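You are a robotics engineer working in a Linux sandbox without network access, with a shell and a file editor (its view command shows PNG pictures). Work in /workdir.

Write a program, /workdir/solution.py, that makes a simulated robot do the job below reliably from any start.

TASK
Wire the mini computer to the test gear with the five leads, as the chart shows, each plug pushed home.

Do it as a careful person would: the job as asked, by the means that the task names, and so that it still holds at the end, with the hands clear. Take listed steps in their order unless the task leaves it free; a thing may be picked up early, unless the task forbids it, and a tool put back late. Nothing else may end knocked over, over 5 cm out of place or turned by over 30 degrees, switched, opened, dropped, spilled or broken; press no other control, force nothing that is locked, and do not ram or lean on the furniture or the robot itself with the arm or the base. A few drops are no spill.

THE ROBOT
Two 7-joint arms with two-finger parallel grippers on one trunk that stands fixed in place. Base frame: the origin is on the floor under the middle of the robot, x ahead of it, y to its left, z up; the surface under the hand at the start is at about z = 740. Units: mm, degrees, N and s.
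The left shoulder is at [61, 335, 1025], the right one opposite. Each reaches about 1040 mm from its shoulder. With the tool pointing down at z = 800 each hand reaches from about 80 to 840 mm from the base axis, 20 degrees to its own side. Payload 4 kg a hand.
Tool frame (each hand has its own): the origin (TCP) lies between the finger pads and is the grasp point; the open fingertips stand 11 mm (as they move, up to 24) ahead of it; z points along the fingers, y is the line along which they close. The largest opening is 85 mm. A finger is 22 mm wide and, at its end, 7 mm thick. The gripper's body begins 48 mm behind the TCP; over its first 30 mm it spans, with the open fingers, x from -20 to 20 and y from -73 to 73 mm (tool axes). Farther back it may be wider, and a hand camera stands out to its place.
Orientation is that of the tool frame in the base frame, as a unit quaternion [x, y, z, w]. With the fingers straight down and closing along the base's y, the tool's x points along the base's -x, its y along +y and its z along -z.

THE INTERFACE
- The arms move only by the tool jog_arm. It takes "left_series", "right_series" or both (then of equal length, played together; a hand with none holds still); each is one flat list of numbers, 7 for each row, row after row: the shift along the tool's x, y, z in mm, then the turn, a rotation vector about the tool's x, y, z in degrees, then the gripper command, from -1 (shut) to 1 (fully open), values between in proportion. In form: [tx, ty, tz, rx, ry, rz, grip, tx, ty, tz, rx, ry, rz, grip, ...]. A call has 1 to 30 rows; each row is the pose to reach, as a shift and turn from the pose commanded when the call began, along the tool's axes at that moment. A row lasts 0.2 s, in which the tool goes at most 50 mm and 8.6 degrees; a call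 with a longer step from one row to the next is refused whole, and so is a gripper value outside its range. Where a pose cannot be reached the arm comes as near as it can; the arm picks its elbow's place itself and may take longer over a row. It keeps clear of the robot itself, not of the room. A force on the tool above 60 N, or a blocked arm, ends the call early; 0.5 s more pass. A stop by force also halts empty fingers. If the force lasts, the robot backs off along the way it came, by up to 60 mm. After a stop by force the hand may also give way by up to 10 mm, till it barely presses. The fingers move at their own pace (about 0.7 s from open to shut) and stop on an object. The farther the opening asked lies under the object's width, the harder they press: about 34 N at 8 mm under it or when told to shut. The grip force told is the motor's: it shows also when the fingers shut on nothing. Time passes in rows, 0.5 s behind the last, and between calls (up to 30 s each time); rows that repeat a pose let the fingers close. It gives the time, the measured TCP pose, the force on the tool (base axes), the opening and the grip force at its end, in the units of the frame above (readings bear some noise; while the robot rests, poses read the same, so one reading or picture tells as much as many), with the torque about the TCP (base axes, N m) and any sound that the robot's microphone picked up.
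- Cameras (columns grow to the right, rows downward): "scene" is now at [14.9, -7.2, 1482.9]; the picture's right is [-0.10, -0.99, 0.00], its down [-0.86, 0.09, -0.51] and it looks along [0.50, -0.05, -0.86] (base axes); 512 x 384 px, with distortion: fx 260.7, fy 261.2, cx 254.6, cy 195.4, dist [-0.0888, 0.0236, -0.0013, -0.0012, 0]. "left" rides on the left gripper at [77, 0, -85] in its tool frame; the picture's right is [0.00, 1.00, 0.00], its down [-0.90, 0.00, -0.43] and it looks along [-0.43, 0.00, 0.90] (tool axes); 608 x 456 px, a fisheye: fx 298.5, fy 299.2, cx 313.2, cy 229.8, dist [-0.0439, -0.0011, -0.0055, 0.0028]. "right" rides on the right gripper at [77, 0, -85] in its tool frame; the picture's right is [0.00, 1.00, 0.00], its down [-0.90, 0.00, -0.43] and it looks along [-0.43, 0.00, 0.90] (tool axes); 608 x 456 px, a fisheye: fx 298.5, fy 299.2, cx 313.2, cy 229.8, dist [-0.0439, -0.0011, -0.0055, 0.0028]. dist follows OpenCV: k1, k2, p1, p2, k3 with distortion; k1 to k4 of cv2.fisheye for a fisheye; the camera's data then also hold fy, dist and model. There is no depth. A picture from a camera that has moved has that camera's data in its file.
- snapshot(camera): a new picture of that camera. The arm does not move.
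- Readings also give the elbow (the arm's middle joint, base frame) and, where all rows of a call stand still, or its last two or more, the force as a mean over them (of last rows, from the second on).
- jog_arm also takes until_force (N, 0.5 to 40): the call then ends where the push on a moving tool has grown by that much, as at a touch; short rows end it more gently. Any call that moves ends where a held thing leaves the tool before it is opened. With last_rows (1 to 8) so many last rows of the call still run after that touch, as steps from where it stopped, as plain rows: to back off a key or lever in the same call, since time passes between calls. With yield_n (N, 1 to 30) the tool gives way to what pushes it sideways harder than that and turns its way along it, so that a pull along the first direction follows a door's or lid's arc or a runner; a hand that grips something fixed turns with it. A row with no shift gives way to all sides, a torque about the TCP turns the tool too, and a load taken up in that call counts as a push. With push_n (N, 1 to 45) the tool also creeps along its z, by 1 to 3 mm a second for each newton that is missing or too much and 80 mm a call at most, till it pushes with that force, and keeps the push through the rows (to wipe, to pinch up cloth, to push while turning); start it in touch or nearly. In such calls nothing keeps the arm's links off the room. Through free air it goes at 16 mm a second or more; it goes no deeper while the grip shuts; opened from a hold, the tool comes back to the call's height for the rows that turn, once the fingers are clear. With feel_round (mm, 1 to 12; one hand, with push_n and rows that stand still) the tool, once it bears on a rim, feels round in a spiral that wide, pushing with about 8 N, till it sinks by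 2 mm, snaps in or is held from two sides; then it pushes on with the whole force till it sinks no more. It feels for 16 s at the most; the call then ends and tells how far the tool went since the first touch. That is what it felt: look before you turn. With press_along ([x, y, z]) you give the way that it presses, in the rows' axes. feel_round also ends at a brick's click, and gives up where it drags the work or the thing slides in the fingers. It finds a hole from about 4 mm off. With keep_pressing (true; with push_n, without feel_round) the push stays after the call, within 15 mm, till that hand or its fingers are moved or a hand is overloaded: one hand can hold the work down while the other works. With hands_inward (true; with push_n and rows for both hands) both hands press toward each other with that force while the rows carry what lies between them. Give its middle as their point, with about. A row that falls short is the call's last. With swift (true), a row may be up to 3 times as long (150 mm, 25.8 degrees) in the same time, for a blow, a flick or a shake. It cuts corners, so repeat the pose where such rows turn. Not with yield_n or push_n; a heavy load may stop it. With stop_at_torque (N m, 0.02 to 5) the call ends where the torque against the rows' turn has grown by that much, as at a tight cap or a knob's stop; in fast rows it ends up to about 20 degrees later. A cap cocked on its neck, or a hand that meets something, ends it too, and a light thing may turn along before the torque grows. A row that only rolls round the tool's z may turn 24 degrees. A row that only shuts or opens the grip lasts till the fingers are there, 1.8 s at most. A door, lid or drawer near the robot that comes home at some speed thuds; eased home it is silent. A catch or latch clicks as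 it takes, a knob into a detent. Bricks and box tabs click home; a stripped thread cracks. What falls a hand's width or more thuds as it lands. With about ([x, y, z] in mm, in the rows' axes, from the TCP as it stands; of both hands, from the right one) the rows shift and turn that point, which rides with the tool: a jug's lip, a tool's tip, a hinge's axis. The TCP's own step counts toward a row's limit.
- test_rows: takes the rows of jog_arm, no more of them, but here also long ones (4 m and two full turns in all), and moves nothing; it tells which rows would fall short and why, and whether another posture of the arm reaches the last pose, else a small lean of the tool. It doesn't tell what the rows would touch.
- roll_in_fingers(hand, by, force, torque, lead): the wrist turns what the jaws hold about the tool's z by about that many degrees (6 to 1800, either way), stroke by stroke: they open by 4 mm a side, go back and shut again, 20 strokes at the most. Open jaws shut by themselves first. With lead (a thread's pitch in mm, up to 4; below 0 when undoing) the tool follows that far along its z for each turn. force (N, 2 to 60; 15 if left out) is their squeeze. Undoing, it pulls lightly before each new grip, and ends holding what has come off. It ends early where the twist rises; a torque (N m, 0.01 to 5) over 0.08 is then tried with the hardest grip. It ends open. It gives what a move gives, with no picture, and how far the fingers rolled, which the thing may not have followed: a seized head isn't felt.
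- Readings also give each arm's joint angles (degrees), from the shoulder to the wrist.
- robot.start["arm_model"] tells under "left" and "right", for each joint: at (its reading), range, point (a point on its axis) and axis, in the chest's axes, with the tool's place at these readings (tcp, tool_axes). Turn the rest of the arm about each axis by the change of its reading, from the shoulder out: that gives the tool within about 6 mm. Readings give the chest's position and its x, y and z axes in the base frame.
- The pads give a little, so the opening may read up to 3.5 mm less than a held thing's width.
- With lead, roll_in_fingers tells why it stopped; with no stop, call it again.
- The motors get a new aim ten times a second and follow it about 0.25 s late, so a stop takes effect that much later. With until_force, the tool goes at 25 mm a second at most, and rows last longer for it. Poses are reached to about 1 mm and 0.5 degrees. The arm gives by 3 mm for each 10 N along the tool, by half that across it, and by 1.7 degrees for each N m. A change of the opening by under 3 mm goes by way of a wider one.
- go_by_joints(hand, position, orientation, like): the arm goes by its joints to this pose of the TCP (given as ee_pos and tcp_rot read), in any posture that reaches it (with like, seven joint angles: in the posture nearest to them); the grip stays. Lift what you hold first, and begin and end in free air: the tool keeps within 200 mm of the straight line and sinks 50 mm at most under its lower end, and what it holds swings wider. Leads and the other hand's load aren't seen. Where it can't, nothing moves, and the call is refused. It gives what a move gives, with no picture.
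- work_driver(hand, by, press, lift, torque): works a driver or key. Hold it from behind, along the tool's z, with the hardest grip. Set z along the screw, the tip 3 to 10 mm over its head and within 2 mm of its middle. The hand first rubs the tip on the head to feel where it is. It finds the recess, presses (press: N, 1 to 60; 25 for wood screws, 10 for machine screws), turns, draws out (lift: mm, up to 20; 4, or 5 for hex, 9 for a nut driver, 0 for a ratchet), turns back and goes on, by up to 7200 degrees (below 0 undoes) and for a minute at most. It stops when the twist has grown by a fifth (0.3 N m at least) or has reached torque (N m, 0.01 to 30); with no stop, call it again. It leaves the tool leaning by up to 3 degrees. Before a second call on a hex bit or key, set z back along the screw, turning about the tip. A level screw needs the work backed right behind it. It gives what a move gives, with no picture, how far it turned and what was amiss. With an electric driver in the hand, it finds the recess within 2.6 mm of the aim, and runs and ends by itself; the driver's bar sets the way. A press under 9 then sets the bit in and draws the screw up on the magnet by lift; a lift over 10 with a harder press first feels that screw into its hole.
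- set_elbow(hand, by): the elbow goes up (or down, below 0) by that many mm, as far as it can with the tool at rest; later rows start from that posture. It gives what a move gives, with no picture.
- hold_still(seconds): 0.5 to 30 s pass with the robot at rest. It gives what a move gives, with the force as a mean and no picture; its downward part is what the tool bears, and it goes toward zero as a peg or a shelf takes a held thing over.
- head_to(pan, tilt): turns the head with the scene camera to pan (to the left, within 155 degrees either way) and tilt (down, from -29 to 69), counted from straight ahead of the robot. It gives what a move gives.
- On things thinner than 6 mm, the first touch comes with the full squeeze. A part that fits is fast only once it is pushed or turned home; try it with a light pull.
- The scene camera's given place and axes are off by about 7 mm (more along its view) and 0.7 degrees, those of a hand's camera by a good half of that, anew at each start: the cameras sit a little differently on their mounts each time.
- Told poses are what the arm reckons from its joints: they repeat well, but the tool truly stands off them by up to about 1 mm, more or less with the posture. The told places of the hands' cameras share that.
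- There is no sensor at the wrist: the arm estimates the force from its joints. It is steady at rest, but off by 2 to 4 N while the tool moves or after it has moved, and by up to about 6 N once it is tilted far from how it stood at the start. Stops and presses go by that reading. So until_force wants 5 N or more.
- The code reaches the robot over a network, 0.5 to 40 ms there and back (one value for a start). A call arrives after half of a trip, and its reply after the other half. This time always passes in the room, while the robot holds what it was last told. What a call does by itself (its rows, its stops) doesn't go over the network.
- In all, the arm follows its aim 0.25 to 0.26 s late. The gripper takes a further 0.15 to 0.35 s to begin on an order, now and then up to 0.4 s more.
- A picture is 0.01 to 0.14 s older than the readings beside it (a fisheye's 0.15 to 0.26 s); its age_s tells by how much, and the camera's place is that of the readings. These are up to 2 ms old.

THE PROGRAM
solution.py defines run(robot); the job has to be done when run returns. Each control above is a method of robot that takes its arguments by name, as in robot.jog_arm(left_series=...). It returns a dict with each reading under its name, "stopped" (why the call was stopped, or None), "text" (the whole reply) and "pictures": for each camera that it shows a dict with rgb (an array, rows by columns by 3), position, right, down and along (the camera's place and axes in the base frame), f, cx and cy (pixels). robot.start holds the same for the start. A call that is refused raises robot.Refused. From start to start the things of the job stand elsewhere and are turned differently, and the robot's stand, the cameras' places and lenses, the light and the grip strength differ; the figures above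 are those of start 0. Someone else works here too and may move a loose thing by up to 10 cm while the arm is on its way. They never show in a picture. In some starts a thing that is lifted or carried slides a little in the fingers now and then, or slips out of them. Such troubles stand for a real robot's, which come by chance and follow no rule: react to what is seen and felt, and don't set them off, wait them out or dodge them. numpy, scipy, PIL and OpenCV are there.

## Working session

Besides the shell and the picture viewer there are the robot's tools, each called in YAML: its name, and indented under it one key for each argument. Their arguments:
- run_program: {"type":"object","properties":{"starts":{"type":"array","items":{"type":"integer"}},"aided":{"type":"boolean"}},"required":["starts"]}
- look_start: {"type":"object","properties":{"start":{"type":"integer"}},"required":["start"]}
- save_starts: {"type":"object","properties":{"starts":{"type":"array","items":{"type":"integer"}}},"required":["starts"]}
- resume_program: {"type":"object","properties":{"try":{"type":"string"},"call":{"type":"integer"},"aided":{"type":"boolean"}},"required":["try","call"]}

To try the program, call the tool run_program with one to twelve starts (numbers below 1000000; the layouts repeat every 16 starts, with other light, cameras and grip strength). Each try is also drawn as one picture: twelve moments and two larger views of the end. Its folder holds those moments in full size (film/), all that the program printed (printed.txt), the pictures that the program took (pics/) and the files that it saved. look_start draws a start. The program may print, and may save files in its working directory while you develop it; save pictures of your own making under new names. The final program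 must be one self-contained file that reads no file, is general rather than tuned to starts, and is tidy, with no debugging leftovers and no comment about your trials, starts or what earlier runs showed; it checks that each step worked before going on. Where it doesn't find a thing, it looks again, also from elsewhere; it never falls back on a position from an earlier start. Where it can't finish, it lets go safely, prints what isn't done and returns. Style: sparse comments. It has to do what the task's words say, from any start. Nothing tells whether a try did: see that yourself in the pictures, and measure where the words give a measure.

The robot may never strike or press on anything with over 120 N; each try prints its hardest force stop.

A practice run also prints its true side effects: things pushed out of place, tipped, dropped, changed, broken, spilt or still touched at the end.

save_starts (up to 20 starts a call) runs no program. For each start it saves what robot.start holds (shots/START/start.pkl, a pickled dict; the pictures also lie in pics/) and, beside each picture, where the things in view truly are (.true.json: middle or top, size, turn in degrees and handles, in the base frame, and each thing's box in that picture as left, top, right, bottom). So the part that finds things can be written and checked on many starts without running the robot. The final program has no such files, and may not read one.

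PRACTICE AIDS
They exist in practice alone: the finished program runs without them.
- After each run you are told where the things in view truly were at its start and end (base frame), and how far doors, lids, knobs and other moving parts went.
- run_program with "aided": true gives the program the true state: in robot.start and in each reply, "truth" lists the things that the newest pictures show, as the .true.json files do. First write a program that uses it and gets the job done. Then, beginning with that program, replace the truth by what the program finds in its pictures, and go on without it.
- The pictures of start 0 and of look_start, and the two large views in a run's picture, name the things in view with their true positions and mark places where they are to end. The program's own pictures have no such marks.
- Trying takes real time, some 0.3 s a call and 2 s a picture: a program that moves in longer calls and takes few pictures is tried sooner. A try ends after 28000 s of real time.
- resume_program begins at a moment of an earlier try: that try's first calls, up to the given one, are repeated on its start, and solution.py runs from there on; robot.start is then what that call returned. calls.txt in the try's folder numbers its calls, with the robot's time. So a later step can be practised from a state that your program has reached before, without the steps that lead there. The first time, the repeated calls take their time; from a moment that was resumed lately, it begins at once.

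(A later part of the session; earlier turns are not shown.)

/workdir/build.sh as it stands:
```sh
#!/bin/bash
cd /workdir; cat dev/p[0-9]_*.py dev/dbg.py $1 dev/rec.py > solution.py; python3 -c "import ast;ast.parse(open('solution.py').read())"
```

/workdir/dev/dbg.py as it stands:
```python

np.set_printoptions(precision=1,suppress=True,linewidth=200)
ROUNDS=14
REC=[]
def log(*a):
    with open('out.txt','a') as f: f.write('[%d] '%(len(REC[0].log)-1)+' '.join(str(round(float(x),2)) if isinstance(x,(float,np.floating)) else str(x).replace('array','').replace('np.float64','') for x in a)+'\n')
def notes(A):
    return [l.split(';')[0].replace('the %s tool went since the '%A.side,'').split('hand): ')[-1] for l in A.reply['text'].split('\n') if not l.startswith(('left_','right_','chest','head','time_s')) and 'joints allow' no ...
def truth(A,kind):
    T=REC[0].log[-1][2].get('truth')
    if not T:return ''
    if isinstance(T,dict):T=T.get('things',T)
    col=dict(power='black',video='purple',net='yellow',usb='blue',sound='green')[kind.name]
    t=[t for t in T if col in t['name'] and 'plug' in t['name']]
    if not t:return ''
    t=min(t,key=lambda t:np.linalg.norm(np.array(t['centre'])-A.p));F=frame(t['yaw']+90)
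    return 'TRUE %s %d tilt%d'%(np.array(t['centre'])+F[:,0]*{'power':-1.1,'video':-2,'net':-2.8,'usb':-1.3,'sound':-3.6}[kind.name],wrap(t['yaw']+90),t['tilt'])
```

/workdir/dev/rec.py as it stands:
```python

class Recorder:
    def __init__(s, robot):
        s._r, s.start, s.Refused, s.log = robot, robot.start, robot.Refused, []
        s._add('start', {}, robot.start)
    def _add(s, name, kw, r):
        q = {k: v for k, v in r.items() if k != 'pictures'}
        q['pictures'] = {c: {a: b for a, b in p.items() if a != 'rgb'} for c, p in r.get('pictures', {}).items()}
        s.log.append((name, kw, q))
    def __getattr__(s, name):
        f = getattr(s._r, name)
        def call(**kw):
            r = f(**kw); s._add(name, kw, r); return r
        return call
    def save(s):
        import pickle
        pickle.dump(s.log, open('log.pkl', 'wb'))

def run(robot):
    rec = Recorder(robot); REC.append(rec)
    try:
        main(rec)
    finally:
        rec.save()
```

```bash
cd /workdir/dev && wc -l p*.py dbg.py rec.py && cat build.sh && cat p1_core.py p2_arm.py p3_calib.py
```

```text
  112 p1_core.py
  110 p2_arm.py
   62 p3_calib.py
  194 p4_plug.py
  125 p5_row.py
  196 p6_plan.py
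  341 p7_job.py
   17 dbg.py
   24 rec.py
 1181 totalcat: build.sh: No such file or directory
```

```bash
cd /workdir/dev && cat p4_plug.py p5_row.py
```

```text
def prism(x0, x1, size0, size1, round_):
    """Corners of a solid between two cross-sections (width, height) along x."""
    a = np.radians(np.arange(0, 360, 22.5))
    ring = np.c_[np.cos(a), np.sin(a)] if round_ else np.array([[1, 1], [1, -1], [-1, -1], [-1, 1.0]])
    return np.concatenate([np.c_[np.full(len(ring), x), ring * size / 2] for x, size in ((x0, size0), (x1, size1))])


class Kind:
    """A lead and the shape of its plugs; a plug's origin is the middle of its body."""

    def __init__(self, name, length, width, height, nose, hole, hue):
        self.name, self.length, self.width, self.height, self.nose, self.hole, self.hue = name, length, width, height, nose, hole, hue
        self.round = width == height
        self.body = prism(-length / 2, length / 2, (width, height), (width, height), self.round)
        self.sleeve = prism(-length / 2, -length / 2 - 9, 7.0, 4.6, True)
        self.tip = np.array([length / 2 + nose, 0, 0])
        self.tail = np.array([-length / 2 - 9, 0, 0])
        self.grip = length / 2 - 17


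# hue: log(red / green) and log(blue / green) of the sheath, with the table's colour taken as neutral.
KINDS = POWER, VIDEO, NET, USB, SOUND = (
    Kind('power', 28, 11, 11, 9, (6.3, 6.3), None),
    Kind('video', 30, 21, 11, 9, (15.3, 5.5), (0.17, 0.66)),
    Kind('net', 23, 15, 13, 12, (12.8, 8.8), (0.09, -1.0)),
    Kind('usb', 27, 17, 9, 10, (13.2, 5.6), (-0.38, 0.65)),
    Kind('sound', 26, 10, 10, 14, (4.5, 4.5), (-0.65, -0.33)))


def colour_maps(camera, table_points):
    """For each lead, how much each pixel looks like it (0 to 1)."""
    shown = camera.shows(table_points)
    table = np.median(camera.sample(table_points)[shown], 0) if shown.sum() > 20 else np.array([166.0, 153, 120])
    n = cv2.GaussianBlur((camera.rgb / table).astype(np.float32), (0, 0), 0.6)
    logs = np.log(n + 0.05)
    grey = np.array([-0.03, 0.08], np.float32)
    hue = np.stack([logs[..., 0] - logs[..., 1], logs[..., 2] - logs[..., 1]], -1) - grey
    maps = {}
    for kind in KINDS[1:]:
        own = (kind.hue - grey).astype(np.float32)
        maps[kind] = np.clip(hue @ own / (own @ own), 0, 1) * np.clip((unit(hue) @ unit(own) - 0.88) / 0.07, 0, 1)
    bright = n.max(-1)
    ground = np.clip(cv2.blur(cv2.morphologyEx(bright, cv2.MORPH_CLOSE, np.ones((41, 41))), (15, 15)), 0.5, 1.4)
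    maps[POWER] = np.clip((0.8 - bright / ground) / 0.55, 0, 1) * np.clip(1.8 - 3 * np.max(list(maps.values()), 0), 0, 1)
    return maps


def contour(camera, corners, p, R, spacing=2.0):
    """Points (plug frame) on the outline of a convex solid, their outward normals in the picture, and the outline."""
    px = camera.project(p + corners @ R.T)
    first = cv2.convexHull(px.astype(np.float32), returnPoints=False)[:, 0]
    second = np.roll(first, -1)
    edge = px[second] - px[first]
    normal = unit(edge)[:, ::-1] * [1, -1]
    normal *= np.sign(((px[first] - px.mean(0)) * normal).sum(1))[:, None]
    ends = np.cumsum(np.linalg.norm(edge, axis=1))
    count = int(np.clip(ends[-1] * np.linalg.norm(p - camera.pos) / camera.f[0] / spacing, 8, 80))
    at = np.interp((np.arange(count) + 0.5) / count * ends[-1], np.r_[0, ends], np.arange(len(ends) + 1))
    k, t = at.astype(int), (at % 1)[:, None]
    return corners[first[k]] * (1 - t) + corners[second[k]] * t, normal[k], (px[first], normal)


def beyond(px, outline):
    """How far pixels lie outside a convex outline."""
    corners, normals = outline
    return (px @ normals.T - (corners * normals).sum(1)).max(-1)


class Plug:
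    def __init__(self, kind, p, R):
        self.kind, self.p, self.R, self.score = kind, np.array(p, float), R, 0.0

    def at(self, points):
        return self.p + np.asarray(points, float) @ self.R.T

    @property
    def yaw(self):
        return heading(self.R[:, 0])

    def moved(self, x):
        return Plug(self.kind, self.at(x[:3]), self.R @ turn(x[3:6]))

    def outline(self, camera):
        """Outline points of body and sleeve (plug frame), their pixels and their normals."""
        body, body_normals, body_hull = contour(camera, self.kind.body, self.p, self.R)
        sleeve, sleeve_normals, sleeve_hull = contour(camera, self.kind.sleeve, self.p, self.R)
        points, normals = np.r_[body, sleeve], np.r_[body_normals, sleeve_normals]
        px = camera.project(self.at(points))
        keep = np.r_[beyond(px[:len(body)], sleeve_hull) > 0.8,
                     (beyond(px[len(body):], body_hull) > 1) & (sleeve[:, 0] > self.kind.tail[0] + 0.5)]
        keep &= camera.shows(self.at(points)) & (self.kind is not POWER or self.p[2] > TABLE + 20 or camera.on_table(self.at(points)))
        return points[keep], px[keep], normals[keep]

    def match(self, camera, depth=1.6):
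        """How well the picture shows this plug here, from 0 to 1; None if too little of it is in view."""
        points, px, normals = self.outline(camera)
        if len(points) < 16:
            return None
        image = camera.maps[self.kind]
        reach = max(1.5, depth * camera.f[0] / np.linalg.norm(self.p - camera.pos))
        inner, outer = lookup(image, np.stack([px - reach * normals, px + reach * normals]))
        half = self.kind.length / 2
        axis = np.array([[x, 0, 0] for x in (-half - 11, -half - 7, -half - 3, -half / 2, 0, half / 2)])
        filled = lookup(image, camera.project(self.at(axis))[None])[0]
        return float(np.mean(np.clip(inner - outer, 0, 1)) * min(1.0, 0.3 + min(filled[:3].mean(), filled[3:].mean())))

    def fit(self, cameras, spread, reaches=(4.0, 2.5, 1.5)):
        """The plug moved onto its edges in the pictures; spread is how far each of the six moves may go."""
        x, spread = np.zeros(6), np.array(spread, float)
        for reach in reaches:
            found = []
            for camera in cameras:
                points, px, normals = self.moved(x).outline(camera)
                if len(points) < 12:
                    continue
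                scale = camera.f[0] / np.linalg.norm(self.p - camera.pos)
                s, values = profiles(camera.maps[self.kind], px, normals, max(2, round(reach * scale)))
                slope = -4 * ndimage.gaussian_filter1d(values, 3, order=1, mode='nearest')
                offset, height = peaks(s, slope * np.exp(-(s / s[-1]) ** 2 / 2))
                k = height > 0.07
                found.append((camera, points[k], (px + normals * offset[:, None])[k], normals[k]))
            if sum(len(f[1]) for f in found) < 12:
                break

            def misses(x):
                plug = self.moved(x)
                return np.concatenate([((c.project(plug.at(points)) - edges) * normals).sum(1) for c, points, edges, normals in found])
            for _ in range(3):
                r = misses(x)
                J = np.array([misses(x + d) - r for d in 0.05 * np.eye(6)]).T / 0.05
                w = 1 / (1 + (r / (0.5 * reach)) ** 2)
                x = x - np.linalg.solve(J.T @ (J * w[:, None]) + np.diag(spread ** -2), J.T @ (w * r) + x / spread ** 2)
        plug = self.moved(x)
        plug.score = max([m for m in (plug.match(c) for c in cameras) if m is not None], default=0.0)
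        return plug


def lying(kind, xy, yaw, roll=0.0):
    return Plug(kind, [xy[0], xy[1], TABLE + (kind.width if roll else kind.height) / 2], frame(yaw, 0, roll))


FLAT = (10, 10, 0.2, 0.5, 0.5, 15)


def guess_plug(kind, image, grid, seed):
    """The two likeliest ways, heading opposite, for a plug to lie near a cell of a top view."""
    half, side = kind.length / 2, kind.width / 2
    zones = [(1.0, [(x, y) for x in np.linspace(2 - half, half - 2, 5) for y in (2 - side, 0, side - 2)]),
             (-0.6, [(x, y) for x in np.linspace(-half - 8, half, 6) for y in (-side - 4, side + 4)]),
             (-0.6, [(half + x, y) for x in (4, 7, 11) for y in (-2, 2)]),
             (-0.3, [(-half - 6, y) for y in (-6.5, 6.5)]),
             (0.6, [(-half - x, 0) for x in (3, 6, 9, 13)])]
    points = np.array([complex(*p) for _, zone in zones for p in zone])
    weights = np.array([w / len(zone) for w, zone in zones for _ in zone])
    yaws = np.arange(0.0, 360, 10)
    shifts = np.array([complex(x, y) for x in (-9, -6, -3, 0, 3, 6, 9) for y in (-2, 0, 2)])
    centres = complex(*grid[seed][:2]) + np.exp(1j * np.radians(yaws))[:, None] * shifts
    at = (centres[..., None] + np.exp(1j * np.radians(yaws))[:, None, None] * points).reshape(-1, len(points))
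    origin, down, right = (complex(*v[:2]) for v in (grid[0, 0], grid[1, 0] - grid[0, 0], grid[0, 1] - grid[0, 0]))
    scores = (lookup(image, np.stack([((at - origin) / right).real, ((at - origin) / down).real], -1)) @ weights).reshape(centres.shape)
    best = np.argmax(scores.max(1))
    other = np.argmax(np.where(np.abs(wrap(yaws - yaws[best])) > 100, scores.max(1), -9))
    spots = [(centres[k, np.argmax(scores[k])], yaws[k]) for k in (best, other) if scores[k].max() > 0.5]
    return [lying(kind, (c.real, c.imag), yaw) for c, yaw in spots]


def find_plugs(kind, cameras, grid):
    """Plugs of a kind that lie on the part of the table under a grid of 1.5 mm, best first."""
    grid = grid + UP * kind.height / 2
    found = []
    for camera in cameras:
        image = camera.sample(grid, camera.maps[kind]) * (camera.shows(grid) & camera.table(grid))
        if kind is POWER:
            image *= camera.on_table(grid)
        thick = cv2.GaussianBlur(image, (0, 0), 2)
        seeds = np.argwhere((thick > 0.55) & (thick == cv2.dilate(thick, np.ones((13, 13)))))
        for seed in sorted(map(tuple, seeds), key=lambda s: -thick[s])[:8]:
            if any(np.linalg.norm(plug.p - grid[seed]) < 9 and plug.score > 0.55 for plug in found):
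                continue
            for guess in guess_plug(kind, image, grid, seed):
                views = sorted(cameras, key=lambda c: np.linalg.norm(c.pos - guess.p) + 1000 * (guess.match(c) is None))[:2]
                found.append(guess.fit(views, FLAT))
    plugs = []
    for plug in sorted(found, key=lambda plug: -plug.score):
        if plug.score > 0.25 and not any(overlap(plug, other) for other in plugs):
            plugs.append(plug)
    return plugs


def overlap(a, b):
    along, across, _ = np.abs((a.p - b.p) @ b.R)
    return along < b.kind.length * 0.8 and across < b.kind.height * 0.8


# The gear stands in a row. Row frame: origin under the middle of the computer's face, x into it, y to the left.
# Boxes as (y from, y to, height): supply, screen, computer, switch, drive, speaker.
BOXES = ((286, 384, 76), (127, 263, 152), (-98, 98, 64), (-216, -124, 64), (-309, -241, 68), (-411, -333, 127))
SOCKET_HEIGHT = 38.0
LEAD_LENGTH = 430.0


class Socket:
    """places: where to search along the row. Of two like sockets, the chart's one has the shorter label."""

    def __init__(self, name, kind, places, dark_face=False):
        self.name, self.kind, self.places, self.dark_face = name, kind, places, dark_face
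        self.p, self.plugged = None, False


def chart():
    return [Socket('computer POWER', POWER, [76]), Socket('computer VIDEO', VIDEO, [38]), Socket('computer NET', NET, [0]),
            Socket('computer USB', USB, [-38]), Socket('computer SOUND', SOUND, [-76]),
            Socket('bench supply MINI', POWER, [313, 357]), Socket('test screen VIDEO', VIDEO, [195], True),
            Socket('network switch TEST', NET, [-149, -191], True), Socket('backup drive USB', USB, [-275]),
            Socket('test speaker INPUT', SOUND, [-372], True)]


def socket_pattern(socket, step):
    """A dark hole on a light face, or a bright rim on a dark one."""
    w, h = np.array(socket.kind.hole) / 2
    y, z = np.meshgrid(*[np.arange(-round((r + 3) / step), round((r + 3) / step) + 1) * step for r in (w, h)])
    out = np.hypot(y, z) - w if socket.kind.round else np.maximum(np.abs(y) - w, np.abs(z) - h)
    pattern = np.exp(-((out - 0.4) / 0.75) ** 2) - 0.15 * (out < 0) if socket.dark_face else np.tanh(out / 0.7)
    return pattern.astype(np.float32)


def face_view(camera, points):
    grey = camera.sample(points, np.log(camera.rgb.astype(np.float32).mean(2) + 8))
    return grey, camera.shows(points)


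def socket_scores(socket, grey, shown, step):
    pattern = socket_pattern(socket, step)
    scores = cv2.matchTemplate(grey, pattern, cv2.TM_CCOEFF_NORMED)
    scores = np.pad(scores, [(n // 2, n // 2) for n in pattern.shape])
    return scores * cv2.erode(shown.astype(np.uint8), np.ones(pattern.shape))


def label_width(grey, row, column, step):
    """Width of the light lettering above a socket, in mm."""
    band = grey[row - round(20 / step):row - round(13 / step), max(0, column - round(21 / step)):column + round(21 / step)]
    band = cv2.morphologyEx(band, cv2.MORPH_TOPHAT, np.ones((7, 7))).max(0)
    ink = np.flatnonzero(band > 0.45 * np.percentile(band, 80))
    return (ink[-1] - ink[0]) * step


class Row:
    def __init__(self, x, y):
        self.origin, self.R = np.array([x, y, TABLE]), np.eye(3)
        self.sockets = chart()

    def at(self, points):
        return self.origin + np.asarray(points, float) @ self.R.T

    def local(self, points):
        return (np.asarray(points, float) - self.origin) @ self.R

    @property
    def yaw(self):
        return heading(self.R[:, 0])

    def table(self, points):
        """Which points lie over the free table in front of the row."""
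        x, y, _ = np.moveaxis(self.local(points), -1, 0)
        return (x < -2) & (x > -268) & (y > -452) & (y < 432)

    def top_grid(self, step):
        return self.at(grid([0, 450, 0], [-1, 0, 0], [0, -1, 0], 285, 915, step))

    def find_computer(self, camera):
        """Move the origin onto the computer's five sockets. True if they are in the picture."""
        step, best = 0.5, (0, None)
        for x in np.arange(-50.0, 51, 1.5):
            points = self.at(grid([x, 150, SOCKET_HEIGHT + 9], [0, 0, -1], [0, -1, 0], 18, 300, step))
            view = face_view(camera, points)
            total = sum(np.roll(cv2.dilate(socket_scores(s, *view, step), np.ones((3, 3)))[18], round(s.places[0] / step))
                        for s in self.sockets[:5]) / 5
            best = max(best, (total.max(), points[18, np.argmax(total)]), key=lambda b: b[0])
        log('computer', *best)
        if best[0] > 0.55:
            self.origin = best[1] - UP * SOCKET_HEIGHT
        return best[0] > 0.55

    def find_socket(self, socket, camera):
        """Set the socket's place if this picture shows it."""
        step, found = 0.4, []
        for place in socket.places:
            points = self.at(grid([0, place + 32, SOCKET_HEIGHT + 28], [0, 0, -1], [0, -1, 0], 42, 64, step))
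            grey, shown = face_view(camera, points)
            scores = socket_scores(socket, grey, shown, step)[58:83, 55:106]
            row, column = np.array(np.unravel_index(np.argmax(scores), scores.shape)) + [58, 55]
            log(socket.name, scores.max(), self.local(points[row, column]) - [0, place, 38], label_width(grey, row, column, step), shown[row - 52, column])
            if scores.max() < 0.5 or (len(socket.places) > 1 and not shown[row - 50, column - 40:column + 40].all()):
                return False
            ray = points[row, column] - camera.pos
            found.append((label_width(grey, row, column, step), camera.pos + ray * (TABLE + SOCKET_HEIGHT - camera.pos[2]) / ray[2]))
        found.sort(key=lambda f: f[0])
        if len(found) > 1 and not (18 < found[0][0] < found[1][0] - 2.5 and found[1][0] < 37):
            return False
        socket.p = found[0][1]
        return True


def guess_row(scene):
    """Rough place of the row from the blue network switch in a scene picture; None if it isn't there."""
    points = grid([850, 650, TABLE + 50], [-1, 0, 0], [0, -1, 0], 550, 1200, 2.0)
    top = scene.sample(points).astype(np.float32)
    blue = ((top[..., 2] > 1.35 * top[..., 0]) & (top[..., 2] > 1.15 * top[..., 1])).astype(np.uint8)
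    blue = cv2.morphologyEx(cv2.morphologyEx(blue, cv2.MORPH_CLOSE, np.ones((3, 3))), cv2.MORPH_OPEN, np.ones((15, 15)))
    _, _, stats, middles = cv2.connectedComponentsWithStats(blue)
    sized = [k for k in range(1, len(stats)) if 35 < stats[k, cv2.CC_STAT_WIDTH] < 62 and stats[k, cv2.CC_STAT_AREA] > 1000]
    log('blue', stats[1:].tolist())
    if not sized:
        return None
    column, row = middles[max(sized, key=lambda k: stats[k, cv2.CC_STAT_AREA])]
    x, y, _ = points[round(row), round(column)]
    return Row(x - 54, y + 168)
```

```bash
cd /workdir/dev && cat p6_plan.py
```

```text
def hand_shape(opening):
    """Points on the outside of fingers, wrist and camera (tool frame)."""
    w, tip = opening / 2, finger_reach(opening)
    knuckle = 64 + 0.21 * w
    zs, ys = np.array([(-78, 45), (-66, knuckle), (-46, knuckle), (tip - 50, min(w + 36, knuckle)), (tip - 37, min(w + 31, knuckle)),
                       (tip - 33, w + 14), (tip - 15, w + 13.5), (tip, w + 8)]).T
    z = np.unique(np.r_[zs, np.arange(-78, tip, 6.0)])
    points = [np.c_[x * np.where(z < -40, 17, 11), y * np.interp(z, zs, ys), z] for x in (-1, 1) for y in (-1, 0, 1)]
    a = np.radians(np.arange(0, 360, 20))
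    points += [np.c_[r * np.cos(a), r * np.sin(a), np.full(len(a), z)] for z, r in ((-78, 39), (-100, 39), (-120, 42), (-140, 48), (-180, 50))]
    points.append([(x, y, z) for x in (60, 80, 100) for y in (-24, 0, 24) for z in (-70, -90, -112)])
    return np.concatenate(points)


def clearance(row, poses, opening, spare=None):
    """Least distance of a hand at these poses from the gear, the chart and the plugs that are in."""
    solids = [(0, lo, 0, 200, hi, top) for lo, hi, top in BOXES] + [(100, -460, 0, 400, 440, 268)]
    for socket in row.sockets:
        if socket.plugged and socket is not spare:
            y, half = row.local(socket.p)[1], socket.kind.width / 2
            solids += [(-42, y - half, 0, 0, y + half, SOCKET_HEIGHT + 7), (-65, y - 3, 0, 0, y + 3, SOCKET_HEIGHT)]
    solids, shape = np.array(solids, float), hand_shape(opening)
    points = row.local(np.concatenate([p + shape @ R.T for p, R in poses]))
    points = points[points[:, 0] > -100, None]
    gaps = np.maximum(np.maximum(solids[:, :3] - points, points - solids[:, 3:]), 0)
    return np.linalg.norm(gaps, axis=-1).min(initial=35.0)


def pinch_pose(point, yaw, lean, width, opening):
    """Hand pose that pinches a thing at a point, with the fingertips just off the table."""
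    R = tool(yaw, *lean)
    past = (point[2] - TABLE - 0.5 - 9.5 * abs(R[2, 0]) - opening / 2 * abs(R[2, 1])) / -R[2, 2]
    return point + R[:, 2] * (past - finger_reach(width)), R


def wrist_side(yaw):
    return 1 if -105 < wrap(yaw - 80) < 115 else -1


def raised(pose, z):
    return np.r_[pose[0][:2], z], pose[1]


def clutter(plug, camera, opening):
    """Area (mm2) of other things where the fingers and the plug's nose need room."""
    kind, back = plug.kind, plug.kind.grip - 13
    local = grid([back, opening / 2 + 9, 3 - kind.height / 2], [1, 0, 0], [0, -1, 0], kind.tip[0] - back, opening + 18, 1.0)
    points = plug.at(local)
    room = ((local[..., 0] < back + 26) | (np.abs(local[..., 1]) < kind.width / 2 + 4)) & camera.shows(points) & camera.table(points)
    px, scale = camera.project(points), camera.f[0] / np.linalg.norm(plug.p - camera.pos)
    solid = prism(kind.tail[0] - 8, kind.tip[0], (kind.width, kind.height), (kind.width, kind.height), kind.round)
    apart = beyond(px, contour(camera, solid, plug.p, plug.R)[2]) > 1 + 2.5 * scale
    return float(sum((room & (camera.sample(points, camera.maps[k]) > 0.5) & (apart | (k not in (kind, POWER)))).sum() for k in KINDS))


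class Way:
    """How one arm takes a plug from the table to a socket."""

    LEANS = [(tilt, roll) for roll in (0, 7, -7, 13, -13) for tilt in (10, 15, 4, 19) if tilt + abs(roll) < 29]

    def __init__(self, row, arm, plug, socket, lean, gap):
        self.row, self.arm, self.plug, self.socket, self.lean, self.gap = row, arm, plug, socket, lean, gap
        self.opening, self.turning = plug.kind.width + 2 * gap, wrist_side(plug.yaw)
        self.grasp = pinch_pose(plug.at([plug.kind.grip, 0, 0]), plug.yaw, lean, plug.kind.width, self.opening)
        self.hold(plug, *self.grasp)

    def hold(self, plug, p, R):
        """Note how the plug sits in the hand; the jaws centre and square it."""
        axis = R.T @ plug.R[:, 0]
        self.held_p = (R.T @ (plug.p - p)) * [1, 0, 1]
        self.held_R = tool(0, np.degrees(np.arctan2(axis[2], -axis[0]))).T

    def held(self, p, R):
        return Plug(self.plug.kind, p + R @ self.held_p, R @ self.held_R)

    def facing(self, gap, rise=0.0):
        """Hand pose with the plug's nose that far in front of the socket."""
        R = self.row.R @ self.held_R.T
        return self.socket.p - self.row.R @ (self.plug.kind.tip + [gap, 0, -rise]) - R @ self.held_p, R

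    def carry(self):
        """Poses from the grasp to just above and before the socket, or None."""
        end = self.facing(16, 14)
        for z, back in ((820, 85), (830, 130), (870, 110), (940, 110)):
            def drawn_back(pose):
                return raised((pose[0] - self.row.R[:, 0] * max(0, self.row.local(pose[0])[0] + back), pose[1]), z)
            poses = [raised(self.grasp, z), drawn_back(self.grasp), drawn_back(end), raised(end, z), end]
            steps = between(poses, self.turning, 30, 15)
            if self.arm.reaches(steps) and clearance(self.row, steps, self.plug.kind.width) > 3:
                return poses
        return None

    def possible(self):
        home = self.facing(-self.plug.kind.nose)
        return (self.arm.reaches([self.grasp, raised(self.grasp, 940), home, raised(home, 940)])
                and clearance(self.row, [self.grasp], self.opening) > 3
                and clearance(self.row, [home], self.plug.kind.width) > 1.5 and self.carry() is not None)


class Survey:
    """The table as a set of pictures from above shows it."""

    STEP = 1.5

    def __init__(self, row, cameras):
        self.row, self.cameras, self.grid = row, cameras, row.top_grid(self.STEP)
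        self.loose = {}
        for kind in KINDS:
            sockets = [s for s in row.sockets if s.kind is kind]
            missing = sum(not s.plugged for s in sockets)
            found = find_plugs(kind, cameras, self.grid) if missing else []
            seated = [seated_plug(row, s) for s in sockets if s.plugged]
            self.loose[kind] = [p for p in found if not any(self.hides(s, p) for s in seated)][:missing]

    def nearest(self, plug):
        return min(self.cameras, key=lambda c: np.linalg.norm(c.pos - plug.p) + 1000 * (not c.shows(plug.p[None])[0]))

    def hides(self, seated, plug):
        return any(np.linalg.norm(c.project(seated.p) - c.project(plug.p)) < 12 for c in self.cameras)

    def tops(self):
        """Per lead: where it is seen from above, and where it lies right on the table."""
        points = self.grid + 2.5 * UP
        far = np.array([np.linalg.norm(points - c.pos, axis=-1) + 1000 * ~c.shows(points) for c in self.cameras])
        order, free = np.argsort(far, 0)[:2], self.row.table(points)
        unseen = np.take_along_axis(far, order, 0) > 1000
        out = {}
        for kind in KINDS:
            first, second = np.take_along_axis(np.array([c.sample(points, c.maps[kind]) for c in self.cameras]), order, 0) * (free & ~unseen)
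            out[kind] = first, (first > 0.35) & ((cv2.dilate(second, np.ones((5, 5))) > 0.25) | unseen[1])
        return out

    def cell(self, points):
        """Row and column in the top grid."""
        offset = self.row.local(self.grid[0, 0]) - self.row.local(points)
        return tuple(np.clip(np.round(offset[..., i] / self.STEP).astype(int), 0, self.grid.shape[i] - 1) for i in (0, 1))

    def along_cable(self, mask, point):
        """Distance of each cell from a point, going along a cable; inf where it doesn't lead."""
        path = cv2.dilate(mask.astype(np.uint8), np.ones((5, 5)))
        reached = (np.linalg.norm((self.grid - point)[..., :2], axis=-1) < 9).astype(np.uint8)
        distance = np.where(reached, 0.0, np.inf)
        kernels = [cv2.getStructuringElement(shape, (3, 3)) for shape in (cv2.MORPH_CROSS, cv2.MORPH_RECT)]
        for k in range(int(LEAD_LENGTH / self.STEP)):
            new = cv2.dilate(reached, kernels[k % 2]) & path & ~reached
            distance[new > 0] = 9 + k * self.STEP
            reached |= new
        return distance


def seated_plug(row, socket):
    return Plug(socket.kind, socket.p - row.R[:, 0] * (socket.kind.length / 2 + 1), row.R)


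def towed(start, spot, ends, length):
    """Where a point at start gets to on a slack line, as the line's other end goes from spot to each of ends."""
    at = np.tile(start, (len(ends), 1))
    for t in np.linspace(0, 1, 25):
        hand = spot + (ends - spot) * t
        far = np.linalg.norm(at - hand, axis=1, keepdims=True)
        at = hand + (at - hand) * np.minimum(1, length / (far + 1e-6))
    return at


def cable_spots(view, tops, kind):
    """Points and headings at which a lead's cable lies on the table with room for the fingers."""
    seen, flat = tops[kind]
    others = np.max([tops[k][0] for k in KINDS if k is not kind], 0) > 0.5
    smooth = cv2.GaussianBlur(seen, (0, 0), 1.2)
    slope = cv2.Sobel(smooth, -1, 0, 1) + 1j * cv2.Sobel(smooth, -1, 1, 0)
    grain = ndimage.gaussian_filter(slope ** 2, 3)
    ridge = flat & (smooth > 0.8 * cv2.dilate(smooth, np.ones((3, 3)))) & (np.abs(grain) > 0.6 * ndimage.gaussian_filter(np.abs(slope) ** 2, 3))
    zone, spots = grid([-13, 17, 0], [1, 0, 0], [0, -1, 0], 26, 34, 2.0), []
    for cell in map(tuple, np.argwhere(ridge)):
        p, yaw = view.grid[cell] + 2 * UP, view.row.yaw + np.degrees(np.angle(grain[cell])) / 2 + 90
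        if any(np.linalg.norm(p - q) < 12 for q, _ in spots) or any(np.linalg.norm(p - plug.p) < 36 for plug in view.loose[kind]):
            continue
        cells = view.cell(p + zone @ frame(yaw).T)
        if others[cells].sum() + (seen[cells] > 0.5)[np.abs(zone[..., 1]) > 9].sum() < 4:
            spots.append((p, yaw))
    return spots


def cable_grasp(row, arm, p, yaw, end):
    """Hand poses that take a cable at p, draw it to end and lay it down; None if there is no room."""
    for lean in ((0, 0), (12, 0), (0, 12), (0, -12), (20, 0)):
        for way_round in sorted((wrap(yaw), wrap(yaw + 180)), key=lambda a: abs(wrap(a - 45))):
            grasp = pinch_pose(p, way_round, lean, 4, 16)
            laid = grasp[0] + (end - p) * [1, 1, 0] + 6 * UP, grasp[1]
            poses = [grasp, raised(grasp, grasp[0][2] + 32), raised(laid, grasp[0][2] + 32), laid]
            if (wrist_side(way_round) == 1 and arm.reaches(poses + [raised(grasp, 940), raised(laid, 940)])
                    and clearance(row, [grasp] + between(poses, 1, 20, 10), 16) > 3):
                return poses
    return None
```

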